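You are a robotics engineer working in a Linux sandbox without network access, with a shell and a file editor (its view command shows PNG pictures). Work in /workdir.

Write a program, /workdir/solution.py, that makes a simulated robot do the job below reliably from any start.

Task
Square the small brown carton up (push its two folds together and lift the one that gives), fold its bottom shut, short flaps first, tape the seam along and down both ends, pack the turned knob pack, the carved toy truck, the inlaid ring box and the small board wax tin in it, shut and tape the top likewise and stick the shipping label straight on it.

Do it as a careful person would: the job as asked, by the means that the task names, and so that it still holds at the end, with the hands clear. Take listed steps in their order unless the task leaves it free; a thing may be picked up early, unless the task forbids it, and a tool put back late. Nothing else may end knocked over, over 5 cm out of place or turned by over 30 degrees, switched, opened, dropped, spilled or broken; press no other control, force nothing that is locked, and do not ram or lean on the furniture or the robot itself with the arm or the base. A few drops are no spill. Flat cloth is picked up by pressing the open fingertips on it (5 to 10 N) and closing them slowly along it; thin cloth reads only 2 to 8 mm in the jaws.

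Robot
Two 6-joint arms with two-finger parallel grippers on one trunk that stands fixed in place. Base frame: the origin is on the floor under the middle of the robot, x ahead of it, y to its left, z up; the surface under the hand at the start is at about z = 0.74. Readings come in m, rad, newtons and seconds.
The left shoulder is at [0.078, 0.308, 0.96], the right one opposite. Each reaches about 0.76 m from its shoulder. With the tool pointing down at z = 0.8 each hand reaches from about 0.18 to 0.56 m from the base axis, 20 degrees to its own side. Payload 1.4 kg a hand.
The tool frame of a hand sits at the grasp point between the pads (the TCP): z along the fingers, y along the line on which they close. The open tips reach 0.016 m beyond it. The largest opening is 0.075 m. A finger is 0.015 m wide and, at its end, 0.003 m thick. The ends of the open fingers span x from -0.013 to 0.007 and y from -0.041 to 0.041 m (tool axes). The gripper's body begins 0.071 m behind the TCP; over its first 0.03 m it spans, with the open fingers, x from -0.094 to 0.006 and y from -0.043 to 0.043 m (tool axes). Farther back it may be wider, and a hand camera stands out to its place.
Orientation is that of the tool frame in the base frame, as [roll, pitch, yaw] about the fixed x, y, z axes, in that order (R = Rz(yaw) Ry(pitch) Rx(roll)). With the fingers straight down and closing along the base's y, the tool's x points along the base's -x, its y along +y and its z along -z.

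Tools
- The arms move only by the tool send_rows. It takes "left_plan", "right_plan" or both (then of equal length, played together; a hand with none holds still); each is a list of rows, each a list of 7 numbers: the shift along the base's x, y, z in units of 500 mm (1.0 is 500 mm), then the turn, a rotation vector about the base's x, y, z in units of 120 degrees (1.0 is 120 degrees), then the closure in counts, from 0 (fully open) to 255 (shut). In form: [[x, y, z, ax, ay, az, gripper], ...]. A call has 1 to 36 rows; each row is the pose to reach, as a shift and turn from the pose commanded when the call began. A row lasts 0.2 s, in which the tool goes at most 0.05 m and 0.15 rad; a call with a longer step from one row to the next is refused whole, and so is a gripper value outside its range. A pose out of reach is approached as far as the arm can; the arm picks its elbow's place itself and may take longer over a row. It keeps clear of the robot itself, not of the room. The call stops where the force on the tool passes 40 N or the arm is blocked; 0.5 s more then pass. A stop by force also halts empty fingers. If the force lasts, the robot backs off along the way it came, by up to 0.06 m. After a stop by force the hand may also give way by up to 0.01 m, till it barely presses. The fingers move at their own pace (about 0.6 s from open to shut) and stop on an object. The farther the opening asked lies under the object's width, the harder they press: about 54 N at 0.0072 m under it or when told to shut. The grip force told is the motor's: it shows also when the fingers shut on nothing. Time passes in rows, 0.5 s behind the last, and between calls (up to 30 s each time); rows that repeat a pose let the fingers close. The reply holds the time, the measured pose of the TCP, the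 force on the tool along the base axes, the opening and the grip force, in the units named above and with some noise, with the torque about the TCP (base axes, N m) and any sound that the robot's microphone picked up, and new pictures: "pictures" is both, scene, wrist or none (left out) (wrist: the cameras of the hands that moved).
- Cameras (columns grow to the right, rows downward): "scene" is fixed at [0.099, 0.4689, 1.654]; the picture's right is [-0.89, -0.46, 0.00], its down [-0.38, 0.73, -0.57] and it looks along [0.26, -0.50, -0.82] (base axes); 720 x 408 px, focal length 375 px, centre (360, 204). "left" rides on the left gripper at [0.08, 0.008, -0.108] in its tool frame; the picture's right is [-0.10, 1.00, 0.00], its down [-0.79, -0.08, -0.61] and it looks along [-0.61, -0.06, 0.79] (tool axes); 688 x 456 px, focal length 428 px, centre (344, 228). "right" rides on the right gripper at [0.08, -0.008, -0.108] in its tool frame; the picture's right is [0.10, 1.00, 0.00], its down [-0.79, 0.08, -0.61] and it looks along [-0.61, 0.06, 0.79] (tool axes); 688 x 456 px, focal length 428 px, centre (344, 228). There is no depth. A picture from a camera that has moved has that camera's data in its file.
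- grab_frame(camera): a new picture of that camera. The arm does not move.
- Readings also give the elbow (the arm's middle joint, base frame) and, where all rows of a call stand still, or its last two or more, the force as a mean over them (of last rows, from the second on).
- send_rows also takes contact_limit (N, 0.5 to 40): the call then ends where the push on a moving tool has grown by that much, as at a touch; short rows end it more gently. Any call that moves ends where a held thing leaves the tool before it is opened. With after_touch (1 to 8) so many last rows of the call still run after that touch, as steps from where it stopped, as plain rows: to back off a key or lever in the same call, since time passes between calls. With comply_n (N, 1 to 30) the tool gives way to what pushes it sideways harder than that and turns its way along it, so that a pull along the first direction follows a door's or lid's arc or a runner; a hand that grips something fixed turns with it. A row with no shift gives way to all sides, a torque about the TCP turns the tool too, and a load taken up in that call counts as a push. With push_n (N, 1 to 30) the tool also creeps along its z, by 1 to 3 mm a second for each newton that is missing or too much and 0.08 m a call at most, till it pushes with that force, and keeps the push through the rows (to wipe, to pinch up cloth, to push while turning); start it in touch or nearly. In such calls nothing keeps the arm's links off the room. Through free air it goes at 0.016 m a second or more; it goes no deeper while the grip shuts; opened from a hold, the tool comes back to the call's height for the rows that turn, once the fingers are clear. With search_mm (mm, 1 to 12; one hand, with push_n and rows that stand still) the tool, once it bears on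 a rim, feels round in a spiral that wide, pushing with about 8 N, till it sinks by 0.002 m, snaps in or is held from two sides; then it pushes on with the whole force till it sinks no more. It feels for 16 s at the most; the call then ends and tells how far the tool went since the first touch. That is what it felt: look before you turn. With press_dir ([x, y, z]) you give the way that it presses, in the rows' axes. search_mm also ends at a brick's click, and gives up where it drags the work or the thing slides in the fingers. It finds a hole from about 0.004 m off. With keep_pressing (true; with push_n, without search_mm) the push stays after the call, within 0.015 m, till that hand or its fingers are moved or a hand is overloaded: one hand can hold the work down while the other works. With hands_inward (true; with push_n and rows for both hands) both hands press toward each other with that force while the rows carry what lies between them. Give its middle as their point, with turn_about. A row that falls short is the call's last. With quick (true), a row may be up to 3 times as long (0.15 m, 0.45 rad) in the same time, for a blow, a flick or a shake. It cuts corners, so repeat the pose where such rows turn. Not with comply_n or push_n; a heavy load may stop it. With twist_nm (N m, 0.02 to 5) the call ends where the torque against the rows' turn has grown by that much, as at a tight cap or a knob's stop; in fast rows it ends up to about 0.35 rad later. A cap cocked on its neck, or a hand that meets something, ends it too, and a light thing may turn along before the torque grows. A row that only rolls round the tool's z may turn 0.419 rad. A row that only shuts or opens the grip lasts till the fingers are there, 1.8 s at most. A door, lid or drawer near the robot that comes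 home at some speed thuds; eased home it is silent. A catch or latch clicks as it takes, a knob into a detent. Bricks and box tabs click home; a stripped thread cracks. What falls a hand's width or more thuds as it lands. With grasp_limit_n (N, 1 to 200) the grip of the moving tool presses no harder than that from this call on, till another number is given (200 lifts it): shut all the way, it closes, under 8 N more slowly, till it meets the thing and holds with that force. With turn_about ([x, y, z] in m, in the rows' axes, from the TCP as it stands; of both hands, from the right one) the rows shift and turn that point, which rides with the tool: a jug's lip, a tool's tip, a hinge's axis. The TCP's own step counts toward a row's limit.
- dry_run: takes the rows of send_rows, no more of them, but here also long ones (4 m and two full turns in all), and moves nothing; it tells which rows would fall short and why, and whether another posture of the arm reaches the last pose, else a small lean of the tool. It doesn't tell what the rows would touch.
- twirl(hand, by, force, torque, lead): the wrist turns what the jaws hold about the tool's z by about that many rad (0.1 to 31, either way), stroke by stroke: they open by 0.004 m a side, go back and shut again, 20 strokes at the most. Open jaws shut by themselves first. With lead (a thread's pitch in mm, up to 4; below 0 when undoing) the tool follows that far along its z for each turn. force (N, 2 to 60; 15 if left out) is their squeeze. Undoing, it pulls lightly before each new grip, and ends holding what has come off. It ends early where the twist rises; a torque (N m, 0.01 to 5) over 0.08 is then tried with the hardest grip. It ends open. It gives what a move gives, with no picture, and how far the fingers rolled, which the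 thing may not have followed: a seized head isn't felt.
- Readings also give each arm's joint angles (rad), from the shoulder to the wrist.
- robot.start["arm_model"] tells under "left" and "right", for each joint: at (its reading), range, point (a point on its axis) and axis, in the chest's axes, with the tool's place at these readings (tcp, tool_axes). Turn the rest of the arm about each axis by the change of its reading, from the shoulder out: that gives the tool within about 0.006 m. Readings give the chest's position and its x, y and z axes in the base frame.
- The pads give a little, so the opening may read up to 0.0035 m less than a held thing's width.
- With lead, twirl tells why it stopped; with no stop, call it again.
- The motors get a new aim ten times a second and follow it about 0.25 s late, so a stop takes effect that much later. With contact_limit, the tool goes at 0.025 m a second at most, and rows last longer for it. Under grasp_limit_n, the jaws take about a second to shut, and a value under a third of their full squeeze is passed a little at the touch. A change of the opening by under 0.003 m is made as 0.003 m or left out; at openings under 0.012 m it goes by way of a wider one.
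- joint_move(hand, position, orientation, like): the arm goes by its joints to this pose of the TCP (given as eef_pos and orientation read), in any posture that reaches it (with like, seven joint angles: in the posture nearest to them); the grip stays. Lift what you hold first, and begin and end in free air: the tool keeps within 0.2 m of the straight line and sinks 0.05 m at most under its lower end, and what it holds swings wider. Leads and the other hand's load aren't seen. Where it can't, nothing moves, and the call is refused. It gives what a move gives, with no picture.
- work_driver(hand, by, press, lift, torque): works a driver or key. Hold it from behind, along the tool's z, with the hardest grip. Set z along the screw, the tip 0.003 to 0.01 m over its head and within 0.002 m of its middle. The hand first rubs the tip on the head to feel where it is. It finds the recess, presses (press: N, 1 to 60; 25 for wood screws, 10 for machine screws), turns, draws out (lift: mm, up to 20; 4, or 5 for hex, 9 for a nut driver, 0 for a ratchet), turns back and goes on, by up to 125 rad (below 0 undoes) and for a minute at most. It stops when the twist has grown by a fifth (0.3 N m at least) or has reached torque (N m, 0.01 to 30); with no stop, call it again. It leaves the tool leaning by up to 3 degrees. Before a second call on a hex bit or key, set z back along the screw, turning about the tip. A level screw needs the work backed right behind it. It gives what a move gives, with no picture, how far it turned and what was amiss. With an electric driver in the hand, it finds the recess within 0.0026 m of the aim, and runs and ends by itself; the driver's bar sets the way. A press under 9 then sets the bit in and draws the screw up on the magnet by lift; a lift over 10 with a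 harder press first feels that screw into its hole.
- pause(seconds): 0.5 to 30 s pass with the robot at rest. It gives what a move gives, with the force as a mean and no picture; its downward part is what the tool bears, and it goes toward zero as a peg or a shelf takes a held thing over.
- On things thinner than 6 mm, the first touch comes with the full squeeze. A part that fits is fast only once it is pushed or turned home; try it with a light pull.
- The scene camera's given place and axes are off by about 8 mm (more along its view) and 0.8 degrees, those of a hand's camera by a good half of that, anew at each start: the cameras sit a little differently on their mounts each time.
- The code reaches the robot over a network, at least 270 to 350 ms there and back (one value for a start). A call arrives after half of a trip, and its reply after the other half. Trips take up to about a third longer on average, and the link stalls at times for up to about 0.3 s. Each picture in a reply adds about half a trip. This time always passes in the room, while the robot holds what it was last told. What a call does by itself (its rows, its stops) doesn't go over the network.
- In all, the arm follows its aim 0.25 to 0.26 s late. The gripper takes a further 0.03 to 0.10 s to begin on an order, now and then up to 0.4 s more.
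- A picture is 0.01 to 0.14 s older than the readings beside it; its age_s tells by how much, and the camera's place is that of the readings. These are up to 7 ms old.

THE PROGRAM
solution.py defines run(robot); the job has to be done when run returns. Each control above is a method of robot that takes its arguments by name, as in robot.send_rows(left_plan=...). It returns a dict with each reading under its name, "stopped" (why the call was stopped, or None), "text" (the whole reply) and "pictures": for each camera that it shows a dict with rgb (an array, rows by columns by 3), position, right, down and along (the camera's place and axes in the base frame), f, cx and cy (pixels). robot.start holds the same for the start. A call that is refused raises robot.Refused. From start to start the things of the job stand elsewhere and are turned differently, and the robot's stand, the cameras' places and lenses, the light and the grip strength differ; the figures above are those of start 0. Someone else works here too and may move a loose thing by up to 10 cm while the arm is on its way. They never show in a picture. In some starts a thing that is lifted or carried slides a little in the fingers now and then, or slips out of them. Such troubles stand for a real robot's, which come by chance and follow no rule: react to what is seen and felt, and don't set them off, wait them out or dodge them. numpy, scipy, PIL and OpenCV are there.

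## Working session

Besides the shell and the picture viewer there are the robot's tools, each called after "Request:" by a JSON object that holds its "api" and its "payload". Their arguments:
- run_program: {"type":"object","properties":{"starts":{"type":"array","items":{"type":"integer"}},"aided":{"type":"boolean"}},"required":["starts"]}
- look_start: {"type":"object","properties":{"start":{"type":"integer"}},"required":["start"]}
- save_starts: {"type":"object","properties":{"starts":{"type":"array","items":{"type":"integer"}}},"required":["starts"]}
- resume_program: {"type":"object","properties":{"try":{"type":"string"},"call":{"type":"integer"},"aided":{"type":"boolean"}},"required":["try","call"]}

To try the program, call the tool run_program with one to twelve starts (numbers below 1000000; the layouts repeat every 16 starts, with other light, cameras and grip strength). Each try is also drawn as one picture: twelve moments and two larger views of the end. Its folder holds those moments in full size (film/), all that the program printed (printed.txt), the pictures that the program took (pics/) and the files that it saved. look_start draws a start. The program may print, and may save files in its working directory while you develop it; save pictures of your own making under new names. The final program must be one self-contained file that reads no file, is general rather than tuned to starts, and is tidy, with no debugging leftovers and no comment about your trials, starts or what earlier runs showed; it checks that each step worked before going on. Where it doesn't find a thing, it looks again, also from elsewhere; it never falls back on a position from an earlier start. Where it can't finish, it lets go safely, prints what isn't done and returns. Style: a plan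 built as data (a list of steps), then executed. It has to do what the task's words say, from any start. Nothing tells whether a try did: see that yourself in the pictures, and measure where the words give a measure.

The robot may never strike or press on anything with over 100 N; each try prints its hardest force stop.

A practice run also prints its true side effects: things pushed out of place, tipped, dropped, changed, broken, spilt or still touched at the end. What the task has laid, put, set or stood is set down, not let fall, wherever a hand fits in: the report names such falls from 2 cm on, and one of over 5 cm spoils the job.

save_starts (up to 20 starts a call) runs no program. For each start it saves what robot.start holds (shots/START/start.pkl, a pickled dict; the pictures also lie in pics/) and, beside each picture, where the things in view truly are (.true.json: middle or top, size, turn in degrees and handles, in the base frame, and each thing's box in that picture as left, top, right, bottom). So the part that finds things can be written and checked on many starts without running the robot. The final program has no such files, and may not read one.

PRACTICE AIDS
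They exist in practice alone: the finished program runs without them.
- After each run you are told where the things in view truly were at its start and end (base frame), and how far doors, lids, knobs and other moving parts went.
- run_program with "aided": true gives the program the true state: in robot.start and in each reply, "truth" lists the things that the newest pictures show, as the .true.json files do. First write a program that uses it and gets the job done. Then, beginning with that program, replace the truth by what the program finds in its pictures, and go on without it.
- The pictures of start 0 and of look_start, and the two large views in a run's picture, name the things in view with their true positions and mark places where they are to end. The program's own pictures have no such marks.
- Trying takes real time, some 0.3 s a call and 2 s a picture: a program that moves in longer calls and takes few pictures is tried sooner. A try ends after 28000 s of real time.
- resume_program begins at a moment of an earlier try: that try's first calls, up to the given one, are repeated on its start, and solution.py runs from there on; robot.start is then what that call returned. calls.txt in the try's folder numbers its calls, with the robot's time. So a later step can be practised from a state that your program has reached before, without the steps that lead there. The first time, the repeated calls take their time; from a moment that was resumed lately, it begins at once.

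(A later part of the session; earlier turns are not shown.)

```bash
cd /workdir && cat fin/e_find.py fin/g_job.py
```

```text
# ---------------------------------------------------------------- finding the things

LOOKS = {   # a thing's parts: their colour, and points on their skin in its frame
    'knob pack': [('blue', block(GOODS['knob pack'], (0, 0, 18)))],
    'ring box': [('brown', block(GOODS['ring box'], (0, 0, 19)))],
    'toy truck': [('tan', np.vstack([block((92, 28, 16), (0, 0, 15)), block((26, 28, 2), (0, 0, 37))]))],
    'wax tin': [('green', np.vstack([disc(23, 30), disc(26, 19), disc(26, 1)]))],
    'gun': [('red', disc(36, 54, *ROLL[:2])), ('red', block((124, 17, 35), ZERO) @ Rz(-4) + V(-84, -18, 28))]}
SYMMETRY = {'knob pack': 180, 'ring box': 90, 'toy truck': 180, 'wax tin': 1, 'gun': 360}
TIN_RIM = 0.013         # the grey rim that parts the tin's green top from its green side
COMPASS = np.array([(cos(a), sin(a)) for a in range(0, 360, 20)])


class Patch:
    """A patch of one colour in a view: how far it reaches in each direction, where its edge is not hidden."""

    def __init__(self, view, contour, blind, cloud):
        self.view, self.cloud = view, cloud
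        reach = contour @ COMPASS.T; ends = contour[reach.argmax(0)]
        self.reach, self.free = reach.max(0) + 0.5, ~blind[ends[:, 1], ends[:, 0]]
        self.at = view.on_level((contour.min(0) + contour.max(0)) / 2, TABLE + cloud[:, 2].mean() / 1000)
        self.mm = (self.at - view.p) @ view.R[:, 2] / view.f * 1000
        self.size = (self.reach[:9] + self.reach[9:]).max() * self.mm / norm(cloud[:, None] - cloud, axis=2).max()

    def misses(self, spot):
        """By how many mm the part's outline passes the patch's, were the thing at spot."""
        at = on_table(*spot)
        return ((self.view.px(at.origin + self.cloud @ at.R.T / 1000) @ COMPASS.T).max(0) - self.reach)[self.free] * self.mm


def patches(view, colour, cloud, covered):
    """The patches of a colour that are about as large as a part."""
    blind = view.hidden | view.cover(*covered)
    join = 3 + 2 * int(TIN_RIM * view.f / (view.p[2] - TABLE) / 2) * (colour == 'green')
    mask = cv2.morphologyEx((view.colour(colour) & ~blind).astype('uint8'), cv2.MORPH_OPEN, np.ones((2, 2), 'uint8'), anchor=(0, 0))
    mask = cv2.morphologyEx(np.roll(mask, (1, 1), (0, 1)), cv2.MORPH_CLOSE, np.ones((join, join), 'uint8'))
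    blind[[0, -1]] = blind[:, [0, -1]] = True; blind = grown(blind, 2)
    contours = [c[:, 0] for c in cv2.findContours(mask, cv2.RETR_EXTERNAL, cv2.CHAIN_APPROX_SIMPLE)[0] if cv2.contourArea(c) > 25]
    found = [Patch(view, c, blind, cloud) for c in contours]
    return [p for p in found if 0.45 < p.size < 1.35 and p.free.sum() > 6 and 0.13 < p.at[0] < 0.85 and -0.75 < p.at[1] < 0.5]


def locate(name, views, covering, near=None):
    """The spot of a thing in the views (or None) and its patches. The boxes covering hide what looks like it."""
    covered = [c + (SIGNS * (h + 0.004)) @ A.T for c, A, h in covering]
    parts = [[p for v in views for p in patches(v, colour, cloud, covered)] for colour, cloud in LOOKS[name]]
    seeds = [p for p in parts[0] if near is None or norm(p.at[:2] - near[:2]) < 0.2]
    best, offset = (9, None, []), LOOKS[name][0][1].mean(0) * V(1, 1, 0) / 1000
    while seeds:
        seed = max(seeds, key=lambda s: sum(p.free.sum() for p in seeds if norm(p.at - s.at) < 0.025))
        seeds = [p for p in seeds if norm(p.at - seed.at) > 0.025]
        own = [p for p in parts[0] if norm(p.at - seed.at) < 0.04] + [p for k in parts[1:] for p in k if 0.09 < norm(p.at - seed.at) < 0.17]

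        def misses(spot, scale): return softened(np.concatenate([p.misses(spot) for p in own]) / scale)

        middle = np.median([p.at for p in own if p.cloud is seed.cloud], 0)
        spot = min((V(*(middle - Rz(yaw) @ offset)[:2], yaw) for yaw in range(-180, 180, 10)), key=lambda s: norm(misses(s, 6)))
        for scale in (4, 1.5): spot = least_squares(misses, spot, args=(scale,), x_scale=V(0.001, 0.001, 1), max_nfev=12).x
        fitting = {p: (abs(p.misses(spot)) < 4 + p.mm).sum() for p in own}
        own = [p for p in own if fitting[p] > 0.6 * p.free.sum()]
        score = sum(map(fitting.get, own))
        if score > best[0] and len({id(p.cloud) for p in own}) == len(parts): best = score, spot, own
    return best[1:]


def paper(view):
    """How white each pixel is; unknown where the robot is seen."""
    return np.where(view.hidden, np.nan, np.clip((view.light - 0.45) / 0.35, 0, 1) * np.clip(1.3 - 1.6 * view.brown, 0, 1)).astype('float32')


def fit_label(views, spot, reaches):
    return fit_outline(views, lambda x: shape('feeder', x)[1:], spot, V(0.01, 0.01, 4), reaches, field=paper)


def feeder(views):
    """The spot of the label on its feeder: a white rectangle with a dark margin on three sides."""
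    def pattern(X):
        label, top = outside(X, V(*LABEL[:2]) / 2) < 0, outside(X - V(0, 38), V(60, 47)) < 0
        return (label & (X[..., 1] > -15)) * 1.0 - (top & ~label)
    score, spot = best_match(votes(views, paper, GRID + UP * LABEL_HEIGHT / 1000), pattern, range(-180, 0, 4))
    return fit_label(views, spot, (8, 5, 3))[0] if score > 90 else None


def leaflet(views, covering):
    """The spot of the leaflet's foot: that of the leaning plane on which the views agree about its drawings."""
    y, s = np.meshgrid(np.arange(-0.35, 0.45, 0.005), np.arange(0.02, 0.24, 0.005))
    plane = np.stack([s * sin(LEAFLET_LEAN), y, s * cos(LEAFLET_LEAN)], -1)
    fields = [np.where(v.hidden | grown(v.cover(*corners(covering)), 4), np.nan, v.brown).astype('float32') for v in views]

    def agreement(x, yaw):
        X = V(x, -0.3, TABLE) + plane @ Rz(yaw).T
        laid = [np.where((X - v.p) @ v.R[:, 2] > 0.05, v.sample(f, v.px(X)), np.nan) for v, f in zip(views, fields)]
        marks = np.nan_to_num([cv2.blur(a, (3, 3)) - cv2.GaussianBlur(a, (11, 11), 4) for a in laid])
        return marks.sum(0) ** 2 - (marks ** 2).sum(0)

    x, yaw = max(itertools.product(np.arange(0.52, 0.9, 0.008), (-5, 0, 5)), key=lambda c: agreement(*c).sum())
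    weight = np.sqrt(np.maximum(agreement(x, yaw).sum(0), 0))
    return shifted(V(x, -0.3, yaw), 0, 1000 * y[0][np.convolve(weight, np.hanning(91) ** 0.3, 'same').argmax()])


def table_edges(views):
    """The x of the table's near edge, and the y of its right and left edges."""
    top, x, y = votes(views, lambda v: v.light > 0.42) - 0.05, GRID[:, 0, 0], GRID[0, :, 1]
    near = x[np.cumsum(top[x < 0.42][:, (y > -0.4) & (y < 0.2)].mean(1)).argmin()]
    across = np.cumsum(top[(x > near + 0.02) & (x < near + 0.3)].mean(0))
    return near, (y[across.argmin()], y[across.argmax()])


def fit_carton(views, carton):
    """The carton's state fitted to the views, and the share of its outline that fits."""
    def state(x): return carton.but(spot=x[:3], skew=x[3], upper=x[4:8], lower=x[8:])
    squared = carton.skew > 20
    flaps = [np.where((angles < 60) & free, 4, 0.01) for angles, free in ((carton.upper, squared), (carton.lower, squared and carton.lying))]
    spread = np.r_[0.02, 0.02, 5, 8 if squared and carton.lower.min() < 45 else 0.01, *flaps]
    x = np.r_[carton.spot, carton.skew, carton.upper, carton.lower]
    x, share = fit_outline(views, lambda x: state(x).boxes(), x, spread, (24, 14, 8, 5))
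    return state(x), share


def card_measure(views):
    """A function of the carton's state: by how many square cm card outweighs other things within its outline in the views."""
    fields = [np.nan_to_num(view.card() - 0.5) for view in views]

    def shown(carton):
        C = corners(carton.boxes())
        return sum(field[v.cover(*C)].sum() * (100 * norm(v.p - carton.middle.origin) / v.f) ** 2 for v, field in zip(views, fields))
    return shown


def seen_carton(views, states):
    """The carton as the views show it, and the share of its outline that fits. It is sought about the states, the first
    being the likeliest; then each upper flap is tried open and folded."""
    shown = card_measure(views)
    def best(fits): return max(fits, key=lambda fit: shown(fit[0]) + 8 * (fit is fits[0]))

    fit = best([fit_carton(views, state) for state in states])
    if fit[1] < 0.65: fit = best([fit] + [fit_carton(views, sought_carton(views, state)) for state in states])
    for _ in range(4 * (not fit[0].lying)):
        other = max(fit[0].variants(), key=shown)
        if shown(other) < shown(fit[0]) + 5: break
        last, fit = fit, best([fit, fit_carton(views, other)])
        if fit is last: break
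    return fit


def sought_carton(views, carton):
    """The carton at the spot, up to 0.13 m from its own, where its outline best parts card from other things."""
    shifts = np.array([(x, y, 0) for x, y in itertools.product(np.arange(-0.128, 0.13, 0.008), repeat=2)])
    fields, best = [v.card() for v in views], (-np.inf,)
    for turn in range(-45, 46, 5):
        boxes, score = carton.but(spot=carton.spot + V(0, 0, turn)).boxes(), np.zeros(len(shifts))
        for view, field in zip(views, fields):
            marks, n = outline(view, boxes, 0.02)
            if not len(marks): continue
            uv = view.px(on_edges(corners(boxes), marks) + shifts[:, None]); n = n * 0.008 * view.f / norm(view.p - carton.middle.origin)
            score += np.nansum(view.sample(field, uv - n) - view.sample(field, uv + n), 1)
        best = max(best, (score.max(), score.argmax(), turn))
    return carton.but(spot=carton.spot + V(*shifts[best[1], :2], best[2]))


def tape_contrast(views, at, across):
    """How much a place on the carton differs in colour from the card to either side of it; nan where it is not seen."""
    X = at + np.outer((-45, -8, 0, 8, 45), across) / 1000
    found = []
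    for view in views:
        colours = np.array([laid_on(view, field, X[None])[0] for field in (view.strength, np.log(view.light))]).T
        found.append(norm(colours[1:4].mean(0) - colours[[0, 4]], axis=1).min())
    return np.fmax.reduce(found, initial=np.nan)
# ---------------------------------------------------------------- the job's state

REST = {'left': Way(V(0.26, 0.40, 0.99), tool(25, 10), pt=ZERO), 'right': Way(V(0.26, -0.44, 0.99), tool(-30, 10), pt=ZERO)}
CAMERA_AT = {hand: V(0.08, 0.008 * SIDE[hand], -0.108) for hand in HANDS}


def camera_axes(hand):
    """A hand camera's right, down and along in the tool frame, as columns."""
    along, down = unit((-0.61, -0.06 * SIDE[hand], 0.79)), V(-0.79, -0.08 * SIDE[hand], -0.61)
    right = unit(np.cross(down, along))
    return np.c_[right, np.cross(along, right), along]


def watching(hand, eye, target, roll):
    """The waypoint that puts a hand's camera at eye, with target above the fingers in its picture."""
    along = unit(target - eye); down = rotv(along * rad(roll)) @ unit(np.cross(along, np.cross(V(1, 0, 0), along)))
    R = np.c_[np.cross(down, along), down, along] @ Rx(-13) @ camera_axes(hand).T
    return Way(eye, R, 75, pt=CAMERA_AT[hand])


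class Job(Bot):
    """The robot, its cameras and what it knows of the table."""

    def __init__(self, robot):
        super().__init__(robot)
        self.carton, self.spots = None, {}      # spots: x, y and yaw of each thing that stands on the table
        self.layout, self.gun_home = None, None
        self.holding = {}                       # by hand: the thing in it, the grip, and the spot that it was taken from

    def boxes(self, *without):
        """What stands on the table, as boxes."""
        things = [box for name, spot in self.spots.items() if name not in without for box in shape(name, spot)]
        return things + ([] if 'carton' in without else self.carton.boxes())

    def room(self, *without): return Room(self.boxes(*without), self.near, {hand: arm.offset for hand, arm in self.arms.items()})

    def rest(self, *hands, boxes=None):
        for hand in hands or HANDS:
            if norm(self.arms[hand].goal(ZERO).p - REST[hand].p) > 0.03:
                self.travel(hand, REST[hand], boxes or self.boxes())

    def hold(self, kind, room=None, **given):
        """The best hold of a kind for the carton as it is, sought also from the choices that the layout has made."""
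        tried = []
        for start in [(), *(hold.choices for _, hold in self.layout.holds() if type(hold) is kind)]:
            tried.append(kind.suited(room or self.room('carton'), start, **{'carton': self.carton, **given}))
            if tried[-1].left_over < 1: break
        best = min(tried, key=lambda hold: hold.left_over)
        self.log_hold(best)
        return best

    def withdraw(self, ways, **options):
        """Moves the hands towards their waypoints as far as they reach with ease."""
        for hand, way in ways.items():
            arm, own_room = self.arms[hand], self.own_room(hand)
            for p in np.linspace(way.p, arm.goal(way.pt).p, 9):
                ways[hand] = way.but(p=p)
                q, margin = ways[hand].solve(hand)
                if min(margin + 0.03, *to_limits(q - arm.offset)) > 0.04 and own_room(q) > min(0.003, own_room(arm.q) - 0.002): break
        return self.move(ways, **{'step': 18, **options})

    def freedom(self, hand, way):
        """How far an arm at a waypoint would be from the other arm."""
        arm, other = self.arms[hand], self.arms[OTHER[hand]]
        return apart(*balls(hand, way.solve(hand)[0] - arm.offset), *balls(other.hand, other.q - other.offset))

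    def go(self, hand, way, boxes=None, **options):
        """Takes a hand to a waypoint, the other one making way where it has to."""
        if self.freedom(hand, way) < 0.005: self.rest(OTHER[hand])
        self.travel(hand, way, boxes or self.boxes(), **options)

    def gather(self, ways):
        """Takes both hands to their waypoints, first the one whose place is the freer."""
        for hand in sorted(ways, key=lambda hand: -self.freedom(hand, ways[hand])): self.go(hand, ways[hand])
        self.settle(*ways)

    def viewpoints(self, hand, targets, boxes, reach, sides):
        """One viewpoint on each target, in postures that differ as much as they can, in a short order.

        sides gives for the first targets from about which way they are to be seen.
        """
        points, own_room, chosen = hand_points(0.075), self.own_room(hand), []
        for target, side in itertools.zip_longest(targets, sides):
            fine = []
            for spread in np.linspace(0.1, 0.5, 600 if side is None else 2000):
                slant = unit(V(*self.rng.normal(size=2) * 0.55, 1) if side is None else unit(side) + self.rng.normal(size=3) * spread)
                way = watching(hand, target + slant * self.rng.uniform(*reach), target, self.rng.uniform(-180, 180))
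                q, margin = way.solve(hand)
                ordinary = slant[2] > 0.6 and abs(q[4] - math.pi / 2) < 0.9 and margin > 0.2 and chain(hand, q)[2][3:, 0].min() > 0.14
                if ordinary and own_room(q) > 0.02 and clearance(hand, q, points, boxes) > 0.035:
                    unlike = [norm((q - c) * V(1.5, 1.5, 1.5, 1, 1, 0.6)) for c, _ in chosen] or [-norm(q - self.arms[hand].q)]
                    fine.append((min(unlike), q, way))
                    if len(fine) == (25 if side is None else 6): break
            if fine: chosen.append(max(fine, key=lambda f: f[0])[1:])
        q = self.arms[hand].q
        while chosen:
            q, way = chosen.pop(int(np.argmin([abs(c - q).max() for c, _ in chosen])))
            yield way

    def tour(self, hand, targets, boxes, reach=(0.27, 0.42), sides=()):
        """Takes a hand's picture of each target that it can get a view of."""
        for way in self.viewpoints(hand, targets, boxes, reach, sides):
            try: self.travel(hand, way, boxes)
            except Trouble: continue
            yield self.eyes.look(hand)

    def spot_of(self, name, views, near=None):
        """Where the views show a thing, or None. What has a colour like its own is left out of them."""
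        alike = ('carton', 'leaflet', 'toy truck', 'ring box') if name in ('toy truck', 'ring box') else ()
        return locate(name, views, self.boxes(name, *{'carton', *self.spots} - {*alike}), near)[0]

    def note(self, name, spot):
        """Keeps a thing's new spot, at the one of its like turns that is nearest to the old; gives how far it moved."""
        old = self.spots[name]
        self.spots[name] = V(*spot[:2], old[2] + wrap(spot[2] - old[2], SYMMETRY[name]))
        return norm(spot[:2] - old[:2])

    def find(self, name):
        """Looks for a thing that is not where it was, ever wider about that place."""
        self.rest()
        last, views = on_table(*self.spots[name]), [self.eyes.look('scene')]
        hand = 'left' if last.origin[1] > -0.1 else 'right'
        for spread in (30, 80, 150):
            views += self.tour(hand, [last(*self.rng.normal(size=2) * spread) for _ in range(2)], self.boxes() + UNEXPLORED[:1])
            spot = self.spot_of(name, views)
            if spot is not None: return self.note(name, spot)
            hand = OTHER[hand] if abs(last.origin[1]) < 0.25 else hand
        raise Trouble(f'the {name} is not to be seen')

    def see_carton(self, *hands, otherwise=()):
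        """Looks at the carton from the scene camera and with the hands, and brings its state up to date.

        otherwise lists the states that it may be in instead. Gives the views.
        """
        views = []
        for _ in range(3):
            for hand in hands or HANDS:
                middle, sides = corners(self.carton.boxes()[::3]).mean((0, 1)), [self.carton.frame.along(0, SIDE[hand], 1.1)]
                views += self.tour(hand, [middle] * 2, self.boxes(), (0.33, 0.45), () if self.carton.lying else sides)
            views.append(self.eyes.look('scene'))
            carton, share = seen_carton(views, (self.carton, *otherwise))
            self.log(carton, share, views)
            if share > 0.5:
                self.carton = carton
                return views
            self.rest(*hands)
        raise Trouble('the carton is not to be seen as it should be')


UNEXPLORED = [(V(0.5, 0, TABLE), LEVEL, V(0.4, 1, 0.09)), (V(0.86, -0.3, TABLE), LEVEL, V(0.3, 0.4, 0.4)),
              (V(0.4, 0.9, 1), LEVEL, V(1, 0.33, 1)), (V(0.4, -1, 1), LEVEL, V(1, 0.28, 1))]
OVERVIEW = {'left': [(0.27, 0.2), (0.5, 0.25), (0.52, 0.05)], 'right': [(0.45, -0.5), (0.64, -0.3), (0.24, -0.35)]}
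CARTON_MARKS = {'left': [(-70, -70), (-70, 70), (-40, 0), (0, -60), (0, 60), (-70, 0)],
                'right': [(-50, -70), (-50, 70), (200, -70), (200, 70), (75, 0), (150, 0)]}


def survey(job):
    """Looks at the table from many postures, and calibrates arms and cameras on the flat carton."""
    first = [job.eyes.refresh(View(camera, job.robot.start['pictures'][camera], job.arms)) for camera in ('scene', 'right')]
    job.rest(boxes=UNEXPLORED)
    views = [job.eyes.look('scene')]
    spot = flat_carton(first + views)
    for hand in ('right', 'left'):
        views += job.tour(hand, [V(x, y, TABLE) for x, y in OVERVIEW[hand]], UNEXPLORED, (0.36, 0.48))
        if spot is None: spot = flat_carton(views)
        if spot is None: raise Trouble('the flat carton is not to be seen')
        views += job.tour(hand, [on_table(*spot)(*mark) for mark in CARTON_MARKS[hand]], UNEXPLORED)
        job.rest(hand, boxes=UNEXPLORED)
    job.carton, share = job.eyes.calibrate(views, spot, (50, 45, 30, 18, 10, 6))
    job.log(job.carton, share, views)
    if share < 0.5: raise Trouble('the pictures of the flat carton do not agree')
    job.near, job.sides = table_edges(views)
    for name in ('feeder', 'leaflet', 'gun', *GOODS):
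        hand = 'right' if name in ('leaflet', 'gun') else 'left'
        for _ in range(4):
            spot = feeder(views) if name == 'feeder' else leaflet(views, job.boxes()) if name == 'leaflet' else job.spot_of(name, views)
            if spot is not None: break
            views += job.tour(hand, [V(x, y, TABLE) + job.rng.normal(size=3) * V(0.06, 0.06, 0) for x, y in OVERVIEW[hand]], UNEXPLORED)
        else:
            raise Trouble(f'the {name} is not to be seen')
        job.spots[name] = spot
    job.gun_home = job.spots['gun']
```

```bash
cd /workdir && cat fin/f_holds.py
```

```text
# ---------------------------------------------------------------- how the hands stand to the work

def lack(have, want, unit_of_lack):
    """By how much values fall short of what is wanted, as one number."""
    return norm(np.maximum(want - np.asarray(have), 0)) / unit_of_lack


def between(a, b, share): return a + (b - a) * share


class Room:
    """What a piece of work has to keep clear of: boxes, the table's near edge, and the robot with its arms' joint offsets."""

    def __init__(self, boxes, near, offsets): self.boxes, self.near, self.offsets = boxes, near, offsets
    def keeps(self, points, mm): return lack(distance(points, self.boxes), mm / 1000, 0.006)
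    def bears(self, points, mm): return lack(np.asarray(points)[..., 0], self.near + mm / 1000, 0.005)

    def strain(self, ways, work=(), mm=7):
        """What stands against the hands being at these waypoints, with the boxes of the work about them."""
        strain, arms = [], []
        for hand, way in ways.items():
            q, margin = way.solve(hand)
            give = jacobian(hand, q, way.pt).T @ way.F / STIFF
            aims = q - self.offsets[hand] + np.outer((0, 1) if way.F.any() else 0, give)
            arms.append([balls(hand, aim) for aim in aims])
            points = hand_points(way.gap / 1000)
            P = way.p + (points[points[:, 2] < -0.01] - way.pt) @ way.R.T
            strain += [lack(np.r_[margin - 0.02, to_limits(aims).min(0)], 0.14, 0.05), lack(-abs(give), -0.14, 0.02),
                       lack(min(leeway(hand, *arm) for arm in arms[-1]), 0.011, 0.004), lack(arms[-1][0][0][3:5, 0], 0.07, 0.015),
                       lack(P[:, 2], TABLE + 0.008, 0.004), self.keeps(P, 15), lack(distance(P, work), mm / 1000, 0.004),
                       lack(arm_room(hand, q, [*self.boxes, *work]), 0.015, 0.005)]
        return strain + [lack([apart(*a[k], *b[k]) for k in (0, -1)], 0.011, 0.005) for a, b in itertools.combinations(arms, 2)]


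class Sweep(Room):
    """Gathers the points near the table that a piece of work passes through."""

    def __init__(self, *holds):
        super().__init__([], 0, dict.fromkeys(HANDS, 0))
        self.points = np.zeros((0, 3))
        for hold in holds: hold.strains(self)

    def keeps(self, points, mm):
        self.points = np.vstack([self.points, points[points[:, 2] < TABLE + 0.09]])
        return 0


class Hold:
    """The hands' waypoints for one piece of work. CHOICES is what is free in them: a likely value and a spread each."""
    CHOICES = {}

    def __init__(self, x, **given):
        vars(self).update(zip(self.CHOICES, x), choices=x, **given)

    @classmethod
    def suited(cls, room, start=(), **given):
        """The choices that strain the arms least; .left_over tells what strain remains."""
        likely, spread = np.array(list(cls.CHOICES.values()), float).T
        first = (np.r_[start, likely[len(start):]] - likely) / spread + 0.3
        fit = least_squares(lambda u: np.r_[cls(likely + u * spread, **given).strains(room), 0.5 * u], first, max_nfev=25, ftol=0.005)
        hold = cls(likely + fit.x * spread, **given)
        hold.left_over = fit.fun[:-len(likely)].max()
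        return hold


class Dragging(Hold):
    """Both fingertips press on the flat carton and slide it towards the spot goal, 40 degrees at a time."""
    CHOICES = dict(way_x=(0, 0.04), way_y=(0, 0.04), way_yaw=(0, 12), left_x=(-30, 40), left_y=(20, 40), left_tilt=(18, 6), left_roll=(0, 30),
                   right_x=(140, 40), right_y=(-20, 40), right_tilt=(8, 8), right_roll=(0, 30))
    MIDDLE, HALF = 75, V(160, 97)       # the x of what is pressed on, and its usable half sizes
    PRESS, PULL = 7, 2.8                # N

    @property
    def part(self): return 1 / math.ceil(abs(self.goal[2] - self.carton.spot[2]) / 40 + 0.01)

    def spot(self, share):
        bulge = V(self.way_x, self.way_y, self.way_yaw) * 4 * share * (1 - share)
        return shifted(between(shifted(self.carton.spot, self.MIDDLE), shifted(self.goal, self.MIDDLE), share) + bulge, -self.MIDDLE)

    def press(self, hand, share, up=0, effort=0, pull=ZERO):
        x, y, tilt, roll = (getattr(self, f'{hand}_{part}') for part in ('x', 'y', 'tilt', 'roll'))
        p = on_table(*self.spot(share))(x, y, BOARD + (BOARD if self.carton.lying else self.carton.rim) + up)
        return Way(p, tool(heading(p - shoulder(hand)), tilt, roll), 0, pull - UP * effort * self.PRESS)

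    def strains(self, room):
        tips = V((self.left_x, self.left_y), (self.right_x, self.right_y))
        strain = [lack(-outside(tips - V(self.MIDDLE, 0), self.HALF), 0, 5), lack(norm(tips[0] - tips[1]), 150, 15), lack((-self.left_tilt, -self.right_tilt), -28, 2)]
        for share in np.linspace(0, 1, 7)[1:]:
            carton = self.carton.but(spot=self.spot(share))
            strain += [room.keeps(skin(carton.boxes(), 0.04), 15), room.bears(carton.frame(self.MIDDLE), 60)]
        for share, up in ((0, 30), (0, 0), (self.part / 2, 0), (self.part, 0), (self.part, 30)):
            ways = {hand: self.press(hand, share, up, 1) for hand in HANDS}
            strain += room.strain(ways) + [room.bears([way.p for way in ways.values()], 25)]
        return strain


class Turning(Dragging):
    """The same on the shut upper end of the standing carton."""
    CHOICES = {**Dragging.CHOICES, 'way_x': (0, 0.01), 'way_y': (0, 0.01), 'left_x': (-75, 20), 'left_y': (0, 20), 'right_x': (75, 20), 'right_y': (0, 20)}
    MIDDLE, HALF, PRESS, PULL = 0, V(90, 45), 4.5, 3.4


class Squaring(Hold):
    """The left fingertip pins the lower layer of the flat carton; the right one lifts the far fold and pushes it over."""
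    CHOICES = dict(pin_x=(-25, 18), az=(75, 10), tilt=(35, 3), fold_az=(180, 12), fold_tilt=(29, 3))
    FOLD_Y, OVER = -45, 137

    def pin(self, y, z, push=0):
        at = self.carton.frame
        return Way(at(self.pin_x, y, z), at.R @ tool(self.az, self.tilt, self.az + 3), 0, at.along(0, max(push - 5, 0) / 4, -push))

    def unpinned(self): return self.pin(-142, 22)

    def fold(self, angle, push=0, out=0):
        at = self.carton.frame; R = at.R @ Ry(-angle)
        r, under = np.interp(angle, (0, 90), (148, 137)) + out, np.interp(angle, (0, 6, 60), (1.5, 7.4, 4))
        force = at.along(-max(sin(angle), angle < 90), 0, cos(angle) * (0.5 if angle < 90 else 1)) * push
        return Way(at(110, self.FOLD_Y, BOARD) + R @ V(r, 0, -under) / 1000, at.R @ tool(self.fold_az, self.fold_tilt, self.fold_az - 90), 0, force)

    def strains(self, room):
        at, pin = self.carton.frame, self.pin(-124, 3, 10)
        strain = [room.bears([at(self.pin_x, -135), at(275, self.FOLD_Y)], 15), room.bears(at(0, 0), 60)]
        for angle in (2, 90, 120, self.OVER):
            boxes = self.carton.but(skew=angle).boxes()
            strain += room.strain({'left': pin, 'right': self.fold(angle, 3)}, boxes, 2) + [room.keeps(skin(boxes, 0.04), 10)]
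        return strain + room.strain({'left': self.unpinned(), 'right': self.fold(60)})


class Raising(Hold):
    """The left hand pinches the lying carton's upper long flap, lifts the carton by it and stands it up at the spot goal."""
    CHOICES = dict(x=(0, 25), az=(45, 8), dip=(16, 4), roll=(90, 5), yaw_share=(0.3, 0.3), way_x=(0, 0.04), way_y=(0, 0.04))

    def state(self, angle):
        """The frame of the carton's middle when it has been turned up by angle."""
        k, height = angle / 90, self.carton.but(lying=False).rim - HEIGHT / 2
        x, y = between(self.carton.middle.origin[:2], self.goal[:2], k) + V(self.way_x, self.way_y) * 4 * k * (1 - k)
        yaw = between(self.carton.spot[2], self.goal[2], k + (self.yaw_share - 0.5) * 4 * k * (1 - k))
        z = height * sin(angle) + (WIDTH / 2 + BOARD) * cos(angle) + np.interp(angle, (0, 20, 80, 90), (0, 14, 20, 0))
        return Frame(on_table(x, y)(0, 0, z), Rz(yaw) @ Rx(90 - angle))

    def bent(self, angle): return np.interp(angle, (0, 30, 80, 90), (self.dip, 2, 4, 0))

    def pinch(self, angle, gap=0):
        middle, bent = self.state(angle), self.bent(angle)
        flap = -bent if angle else self.carton.upper[2]
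        hinge = V(self.x + WIDTH / 2 * cos(self.carton.skew), WIDTH / 2 * sin(self.carton.skew) + BOARD / 2, HEIGHT / 2)
        return Way(middle(*hinge + 63 * V(0, -sin(flap), cos(flap))), middle.R @ Rx(-90 - bent) @ tool(self.az, 90, self.roll), gap, pt=ZERO)

    def strains(self, room):
        strain = []
        for angle in (0, 30, 60, 90):
            middle = self.state(angle); boxes = panels(middle, self.carton.skew, self.carton.upper, self.carton.lower)
            strain += room.strain({'left': self.pinch(angle)}, boxes[:7] + boxes[8:], 3)
            strain += [room.keeps(skin(boxes, 0.04), 20), room.bears(middle.origin, 60)]
        return strain + room.strain({'left': self.pinch(0, 40).back(60)}) + room.strain({'left': self.pinch(90, 40).back(45)})


class Shifting(Raising):
    """The same pinch moves the standing carton to the spot goal. While it stands on its flaps it is lifted a little."""

    def bent(self, angle): return 0

    def state(self, angle):
        at, lift = on_table(*between(self.carton.spot, self.goal, angle / 90)), 12 * (0 < angle < 90 and self.carton.lower.min() < 45)
        return Frame(at(0, 0, self.carton.rim - HEIGHT / 2 + lift), at.R)


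class Folding(Hold):
    """Both hands push a pair of facing flaps in, so that their pushes on the light carton cancel.

    CREASE is the greatest torque that such a flap takes, in N mm. It is pushed to the angle DEEP and springs back
    to REST. A flap that is folded already is braced against BRACE mm from its hinge.
    """

    def hinge(self, hand):
        """The frame of a hand's flap: x along the hinge, y into the carton, z up."""
        at, k = self.carton.frame, self.FLAPS[hand]
        R, reach = at.R @ Rz(90 * k), LENGTH / 2 if k % 2 else WIDTH / 2
        return Frame(at.origin + R @ V(self.shift * (1 if k < 2 else -1), -reach - BOARD / 2, self.carton.rim - BOARD * (k % 2)) / 1000, R)

    def reach(self, angle): return np.interp(angle, (30, min(self.DEEP, 130)), (60, self.r))

    def push(self, hand, angle, effort=0, out=0, shear=0, lift=0):
        """The fingertip on a flap at this angle. An effort of 1 is the force that the crease usually takes."""
        hinge, along, normal = self.hinge(hand), V(0, sin(angle), cos(angle)), V(0, -cos(angle), sin(angle))
        inward, aside, yaw, back = (getattr(self, f'{hand}_{part}', 0) for part in ('inward', 'aside', 'yaw', 'back'))
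        R = hinge.R @ Rx(inward - np.interp(angle, (85, 130), (0, back))) @ Ry(aside) @ Rz(yaw) @ DOWN
        force = effort * self.CREASE * np.interp(angle, (0, 10, 24, 45, 80, 110), (0.2, 0.55, 1, 1, 0.65, 0.45)) / self.reach(angle)
        return Way(hinge(*along * (self.reach(angle) + lift) + normal * (3.5 + out)), R, 0, hinge.along(*-force * normal - V(shear, 0, 0)))

    def brace(self, hand, effort):
        """The fingertip on a folded flap, which it presses flat so that the carton stays while the other flap is pushed."""
        return self.push(hand, 90, lift=self.BRACE - self.reach(90)).but(F=self.hinge(hand).along(0, 2.5, -14) * effort)

    def felt(self, hand, arm):
        """How far a hand has folded its flap, with what effort, and by how much its tip has sunk towards the hinge."""
        _, y, z = self.hinge(hand).local(arm.pose()[0])
        angle = heading((z, y)) + 4; usual = self.push(hand, angle, 1).F
        return angle, arm.exerts() @ usual / (usual @ usual), self.reach(angle) - math.hypot(y, z)

    def folded(self, angle): return self.carton.with_flaps(list(self.FLAPS.values()), angle)

    def strains(self, room):
        boxes = self.carton.boxes()
        strain = [room.bears(corners(boxes[::3]).mean(1), 10), room.keeps(skin(boxes[::3], 0.04), 20)]
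        for angle, effort, out in ((0, 0, 20), (52, 1.2, 0), (82, 1.2, 0), (self.DEEP, 1, 0))[:3 + (self.DEEP > 90)]:
            ways = {hand: self.push(hand, angle, effort, out) for hand in HANDS}
            flaps = enumerate(self.folded(angle).boxes()[1::3])
            work = [backed(flap, 25) if k in self.FLAPS.values() else backed(backed(flap, -90), self.CLEAR) for k, flap in flaps if k in self.FLAPS.values() or k % 2 == 0]
            strain += room.strain(ways, work, 3)
        return strain


class ShortFolding(Folding):
    CHOICES = dict(shift=(20, 15), r=(39, 4), left_inward=(18, 10), left_aside=(-3, 10), left_yaw=(-20, 30), left_back=(18, 8),
                   right_inward=(-4, 10), right_aside=(-10, 10), right_yaw=(-108, 40), right_back=(14, 8))
    FLAPS, CREASE, DEEP, REST, BRACE, CLEAR = {'left': 3, 'right': 1}, 320, 147, 84, 8, 9
    SHELL = np.vstack([finger_points(0, side, range(22, 62, 3)) for side in (-1, 1)]) - TIP

    def strains(self, room):
        flaps, deepest = self.folded(self.DEEP - 9).boxes()[1::3], {k: self.push(hand, self.DEEP - 9) for hand, k in self.FLAPS.items()}
        return super().strains(room) + [lack(distance(way.p + self.SHELL @ way.R.T, [backed(flaps[k], 25)]).min(), 0.001, 0.0015) for k, way in deepest.items()]


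class LongFolding(Folding):
    CHOICES = dict(shift=(0, 12), r=(52, 3), left_inward=(35, 8), left_aside=(15, 12), left_yaw=(-80, 40),
                   right_inward=(38, 8), right_aside=(0, 12), right_yaw=(-45, 40))
    FLAPS, CREASE, DEEP, REST, BRACE, CLEAR = {'left': 2, 'right': 0}, 470, 84, 50, 52, 4


class Taping(Hold):
    """The right hand rolls the gun up the carton's +x wall, along the seam and down the other wall, and tips it to cut.
    The left hand first keeps the long flaps shut, and then steadies the carton from beside the tape."""
    CHOICES = dict(rise=(80, 4), fall=(40, 1), shut_x=(-55, 12), shut_tilt=(24, 5), steady_x=(-10, 25), steady_y=(50, 5),
                   steady_az=(-40, 25), steady_tilt=(25, 5), steady_roll=(-40, 40))
    LOW, END, PAUSE = 66, LENGTH / 2 + BOARD + 10, 52       # the roller: how far down the walls, x at the walls, x while the left hand shifts
    CUT, GIVE = 20, 7       # the tipping that brings the blade to the wall; how far gun and fingers give under the roller's push, mm
    ROLLER_AT, off = GUN_GRIP.local(ROLLER / 1000) / 1000, ZERO     # off: by how much the roller has been felt to stand off, mm

    def roller(self, x, down, force=ZERO, tipped=0):
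        """The roller at x, down mm below where it rolls on the top. The gun leans up from the seam less and less."""
        at, lean = self.carton.frame, np.interp(x, (-115, self.PAUSE), (self.fall, self.rise)) + tipped
        p = at(*self.off + V(x, 0, self.carton.rim + BOARD + 10 - down))
        return Way(p, at.R @ Ry(lean) @ Rx(90) @ GUN_GRIP.R, 0, at.R @ force, self.ROLLER_AT)

    def miss(self, arm):
        """How far an arm's roller stands from its goal, along the carton's axes."""
        return (arm.pose(self.ROLLER_AT)[0] - arm.goal(self.ROLLER_AT).p) @ self.carton.frame.R * 1000

    def shut(self, up, gap, force=ZERO):
        at = self.carton.frame
        return Way(at(self.shut_x, 0, self.carton.rim + BOARD + up), at.R @ tool(0, self.shut_tilt), gap, at.R @ force)

    def steady(self, up, force=ZERO):
        at = self.carton.frame
        return Way(at(self.steady_x, self.steady_y, self.carton.rim + BOARD + up),
                   at.R @ tool(self.steady_az, self.steady_tilt, self.steady_roll), 0, at.R @ force)

    def gun(self, way):
        R = way.R @ GUN_GRIP.R.T
        return Frame(way.p - R @ ROLLER / 1000, R)

    def strains(self, room):
        shut, steady, push = self.shut(0, 40, V(3, 0, -16)), self.steady(0, V(-3, 0, -16)), V(5.5, 0, 0)
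        strain = room.strain({'left': self.shut(50, 75)})
        midway = self.roller(self.PAUSE, 0, -5 * UP)
        for left, right in ((shut, self.roller(self.END + 20, self.LOW)), (shut, self.roller(self.END, 0, -push)), (self.shut(25, 40), midway),
                            (self.steady(30), midway), (steady, self.roller(-30, 0, -6 * UP)), (steady, self.roller(-self.END, 0, push)),
                            (steady, self.roller(-self.END, self.LOW, push)), (steady, self.roller(-self.END - 12, 30)),
                            (steady, self.roller(-self.END - 22, self.LOW, ZERO, self.CUT))):
            gun = self.gun(right); points = gun.origin + GUN_SKIN @ gun.R.T / 1000
            strain += room.strain({'left': left, 'right': right}) + [room.keeps(points, 15), lack(distance(points, [SHELF]), 0.02, 0.005)]
            strain.append(lack(distance(left.p + (hand_points(left.gap / 1000) - TIP) @ left.R.T, gun_boxes(gun)), 0.012, 0.004))
        return strain


class Tipping(Hold):
    """Both hands squeeze the shut end of the carton, each with one open finger, and lay it down at the spot goal."""
    CHOICES = dict(lean=(45, 3), first=(50, 5), last=(-15, 5))

    def squeeze(self, hand, angle, force=0, out=0):
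        s = SIDE[hand]
        at = on_table(*between(shifted(self.carton.spot, 0, -48), shifted(self.goal, 0, -6), angle / 90))
        R = at.R @ Rx(between(self.first, self.last, angle / 90)) @ tool(90 - 90 * s, self.lean, -90 * s)
        z = 126 * sin(angle) + 120 * cos(angle) + 12 * sin(2 * angle)
        finger = TIP - V(0, 0.0375, 0) * np.sign(R[:, 1] @ at.along(s))
        return Way(at(-s * (LENGTH / 2 + BOARD + out), 0, z), R, 75, at.along(s * force), finger)

    def strains(self, room):
        walls = self.carton.boxes()[::3]
        strain = [room.bears(corners(walls).mean(1), 10), room.keeps(skin(walls, 0.04), 20)]
        for angle, out in ((0, 25), (0, 0), (45, 0), (90, 0), (90, 25)):
            strain += room.strain({hand: self.squeeze(hand, angle, 7 * (out == 0), out) for hand in HANDS})
        return strain


class Labelling(Hold):
    """The left hand pinches the jutting end of the label at the spot feeder, peels it off and lays it along the carton's seam.
    The right fingertip keeps it there while the left fingers let go."""
    CHOICES = dict(x=(0, 6), az=(0, 14), dip=(15, 4), lay_dip=(33, 3), dab_az=(130, 25), dab_tilt=(18, 5), dab_roll=(90, 40))
    HALF = LABEL[1] / 2
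    aside, askew = 0, 0     # by how much the held label has been seen to be off, in mm and degrees

    def pinch(self, at, back, up, dip, gap=0):
        """The fingers on the end of a label, which is back mm behind the frame at and up mm above it."""
        return Way(at(self.x, -back, up), at.R @ Rx(-dip) @ tool(90 + self.az, 90, self.roll), gap, pt=ZERO)

    def peel(self, share, gap=0):
        back, up, dip = (np.interp(share, (0, 0.5, 1), marks) for marks in ((self.HALF, 50, 60), (4, 35, 85), (self.dip, 28, 28)))
        return self.pinch(on_table(*self.feeder), back, LABEL_HEIGHT + up, dip, gap)

    def lay(self, angle, gap=0):
        """The label's far end lies in its place, and the held one is raised about it by this angle."""
        at, back = self.carton.frame, (LABEL[1] - 2) * cos(angle)
        end = Frame(at(self.HALF - back, -self.aside, self.carton.rim + BOARD), at.R @ Rz(-90 - self.askew))
        return self.pinch(end, 0, LABEL[1] * sin(angle), self.lay_dip, gap)

    def hanging(self, x):
        """The label as a box while it hangs over the carton: its held end's place, and its turn and slope."""
        end = Frame(self.carton.frame(*x[:3]), self.carton.frame.R @ Rz(x[3]) @ Ry(x[4]))
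        return [end.box((self.HALF, 0, 0), LABEL, Rz(90))]

    def dab(self, x, y, up=0, force=0):
        at = self.carton.frame
        return Way(at(x, y, self.carton.rim + BOARD + up), at.R @ tool(self.dab_az, self.dab_tilt, self.dab_roll), 0, -UP * force)

    def strains(self, room):
        boxes = self.carton.boxes()
        strain = [room.bears(corners(boxes[::3]).mean(1), 10), room.keeps(skin(boxes[::3], 0.04), 20)]
        for way in (self.peel(0, 30).back(40), self.peel(0, 30), self.peel(1)):
            strain += room.strain({'left': way}, boxes, 12)
        for ways in ({'left': self.lay(55)}, {'left': self.lay(7), 'right': self.dab(25, 0, 0, 6)}, {'left': self.lay(7, 8).back(35)},
                     {'right': self.dab(-50, 28, 0, 6)}, {'right': self.dab(50, 28, 0, 6)}):
            strain += room.strain(ways, boxes, 2)
        return strain


class Arrangement(Hold):
    """Where the carton lies to be squared, where it stands to be shut and taped, and where it is tipped and laid down."""
    PARTS = (Squaring, Raising, ShortFolding, LongFolding, Taping, ShortFolding, LongFolding, Taping, Tipping, Raising)
    CHOICES = dict(flat_x=(0.44, 0.04), flat_y=(-0.1, 0.04), flat_yaw=(-85, 12), x=(0.42, 0.04), y=(-0.12, 0.04), yaw=(-35, 12),
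                   tip_x=(0, 0.025), tip_y=(0, 0.025), tip_yaw=(-40, 12), laid_x=(0, 25), laid_y=(-20, 25), laid_yaw=(-5, 10),
                   **{f'{k} {name}': choice for k, part in enumerate(PARTS) for name, choice in part.CHOICES.items()})

    def __init__(self, x, **given):
        super().__init__(x, **given)
        self.flat, self.standing = V(self.flat_x, self.flat_y, self.flat_yaw), V(self.x, self.y, self.yaw)
        self.tipping = self.standing + V(self.tip_x, self.tip_y, self.tip_yaw)
        self.laid = shifted(self.tipping, self.laid_x, self.laid_y, self.laid_yaw)

    def holds(self):
        shut, ends = V(90, 90, 90, 90), V(0, 85, 0, 85)
        inverted, upright = Carton(self.standing, False, 90), Carton(self.standing, False, 90, lower=shut)
        cartons = (Carton(self.flat), Carton(self.flat, skew=87), inverted, inverted.but(upper=ends), inverted, upright,
                   upright.but(upper=ends), upright, inverted.but(spot=self.tipping, upper=shut), Carton(self.laid, skew=90, lower=shut))
        for k, (part, carton) in enumerate(zip(self.PARTS, cartons)):
            x = [getattr(self, f'{k} {name}') for name in part.CHOICES]
            goal = {Raising: self.standing, Tipping: self.laid}.get(part, carton.spot)
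            yield (k, *x, *carton.spot, *goal), part(x, carton=carton, goal=goal)

    def strains(self, room):
        for key, hold in self.holds():
            if key not in self.known: self.known[key] = hold.strains(room)
        return [s for key, _ in self.holds() for s in self.known[key]]
```

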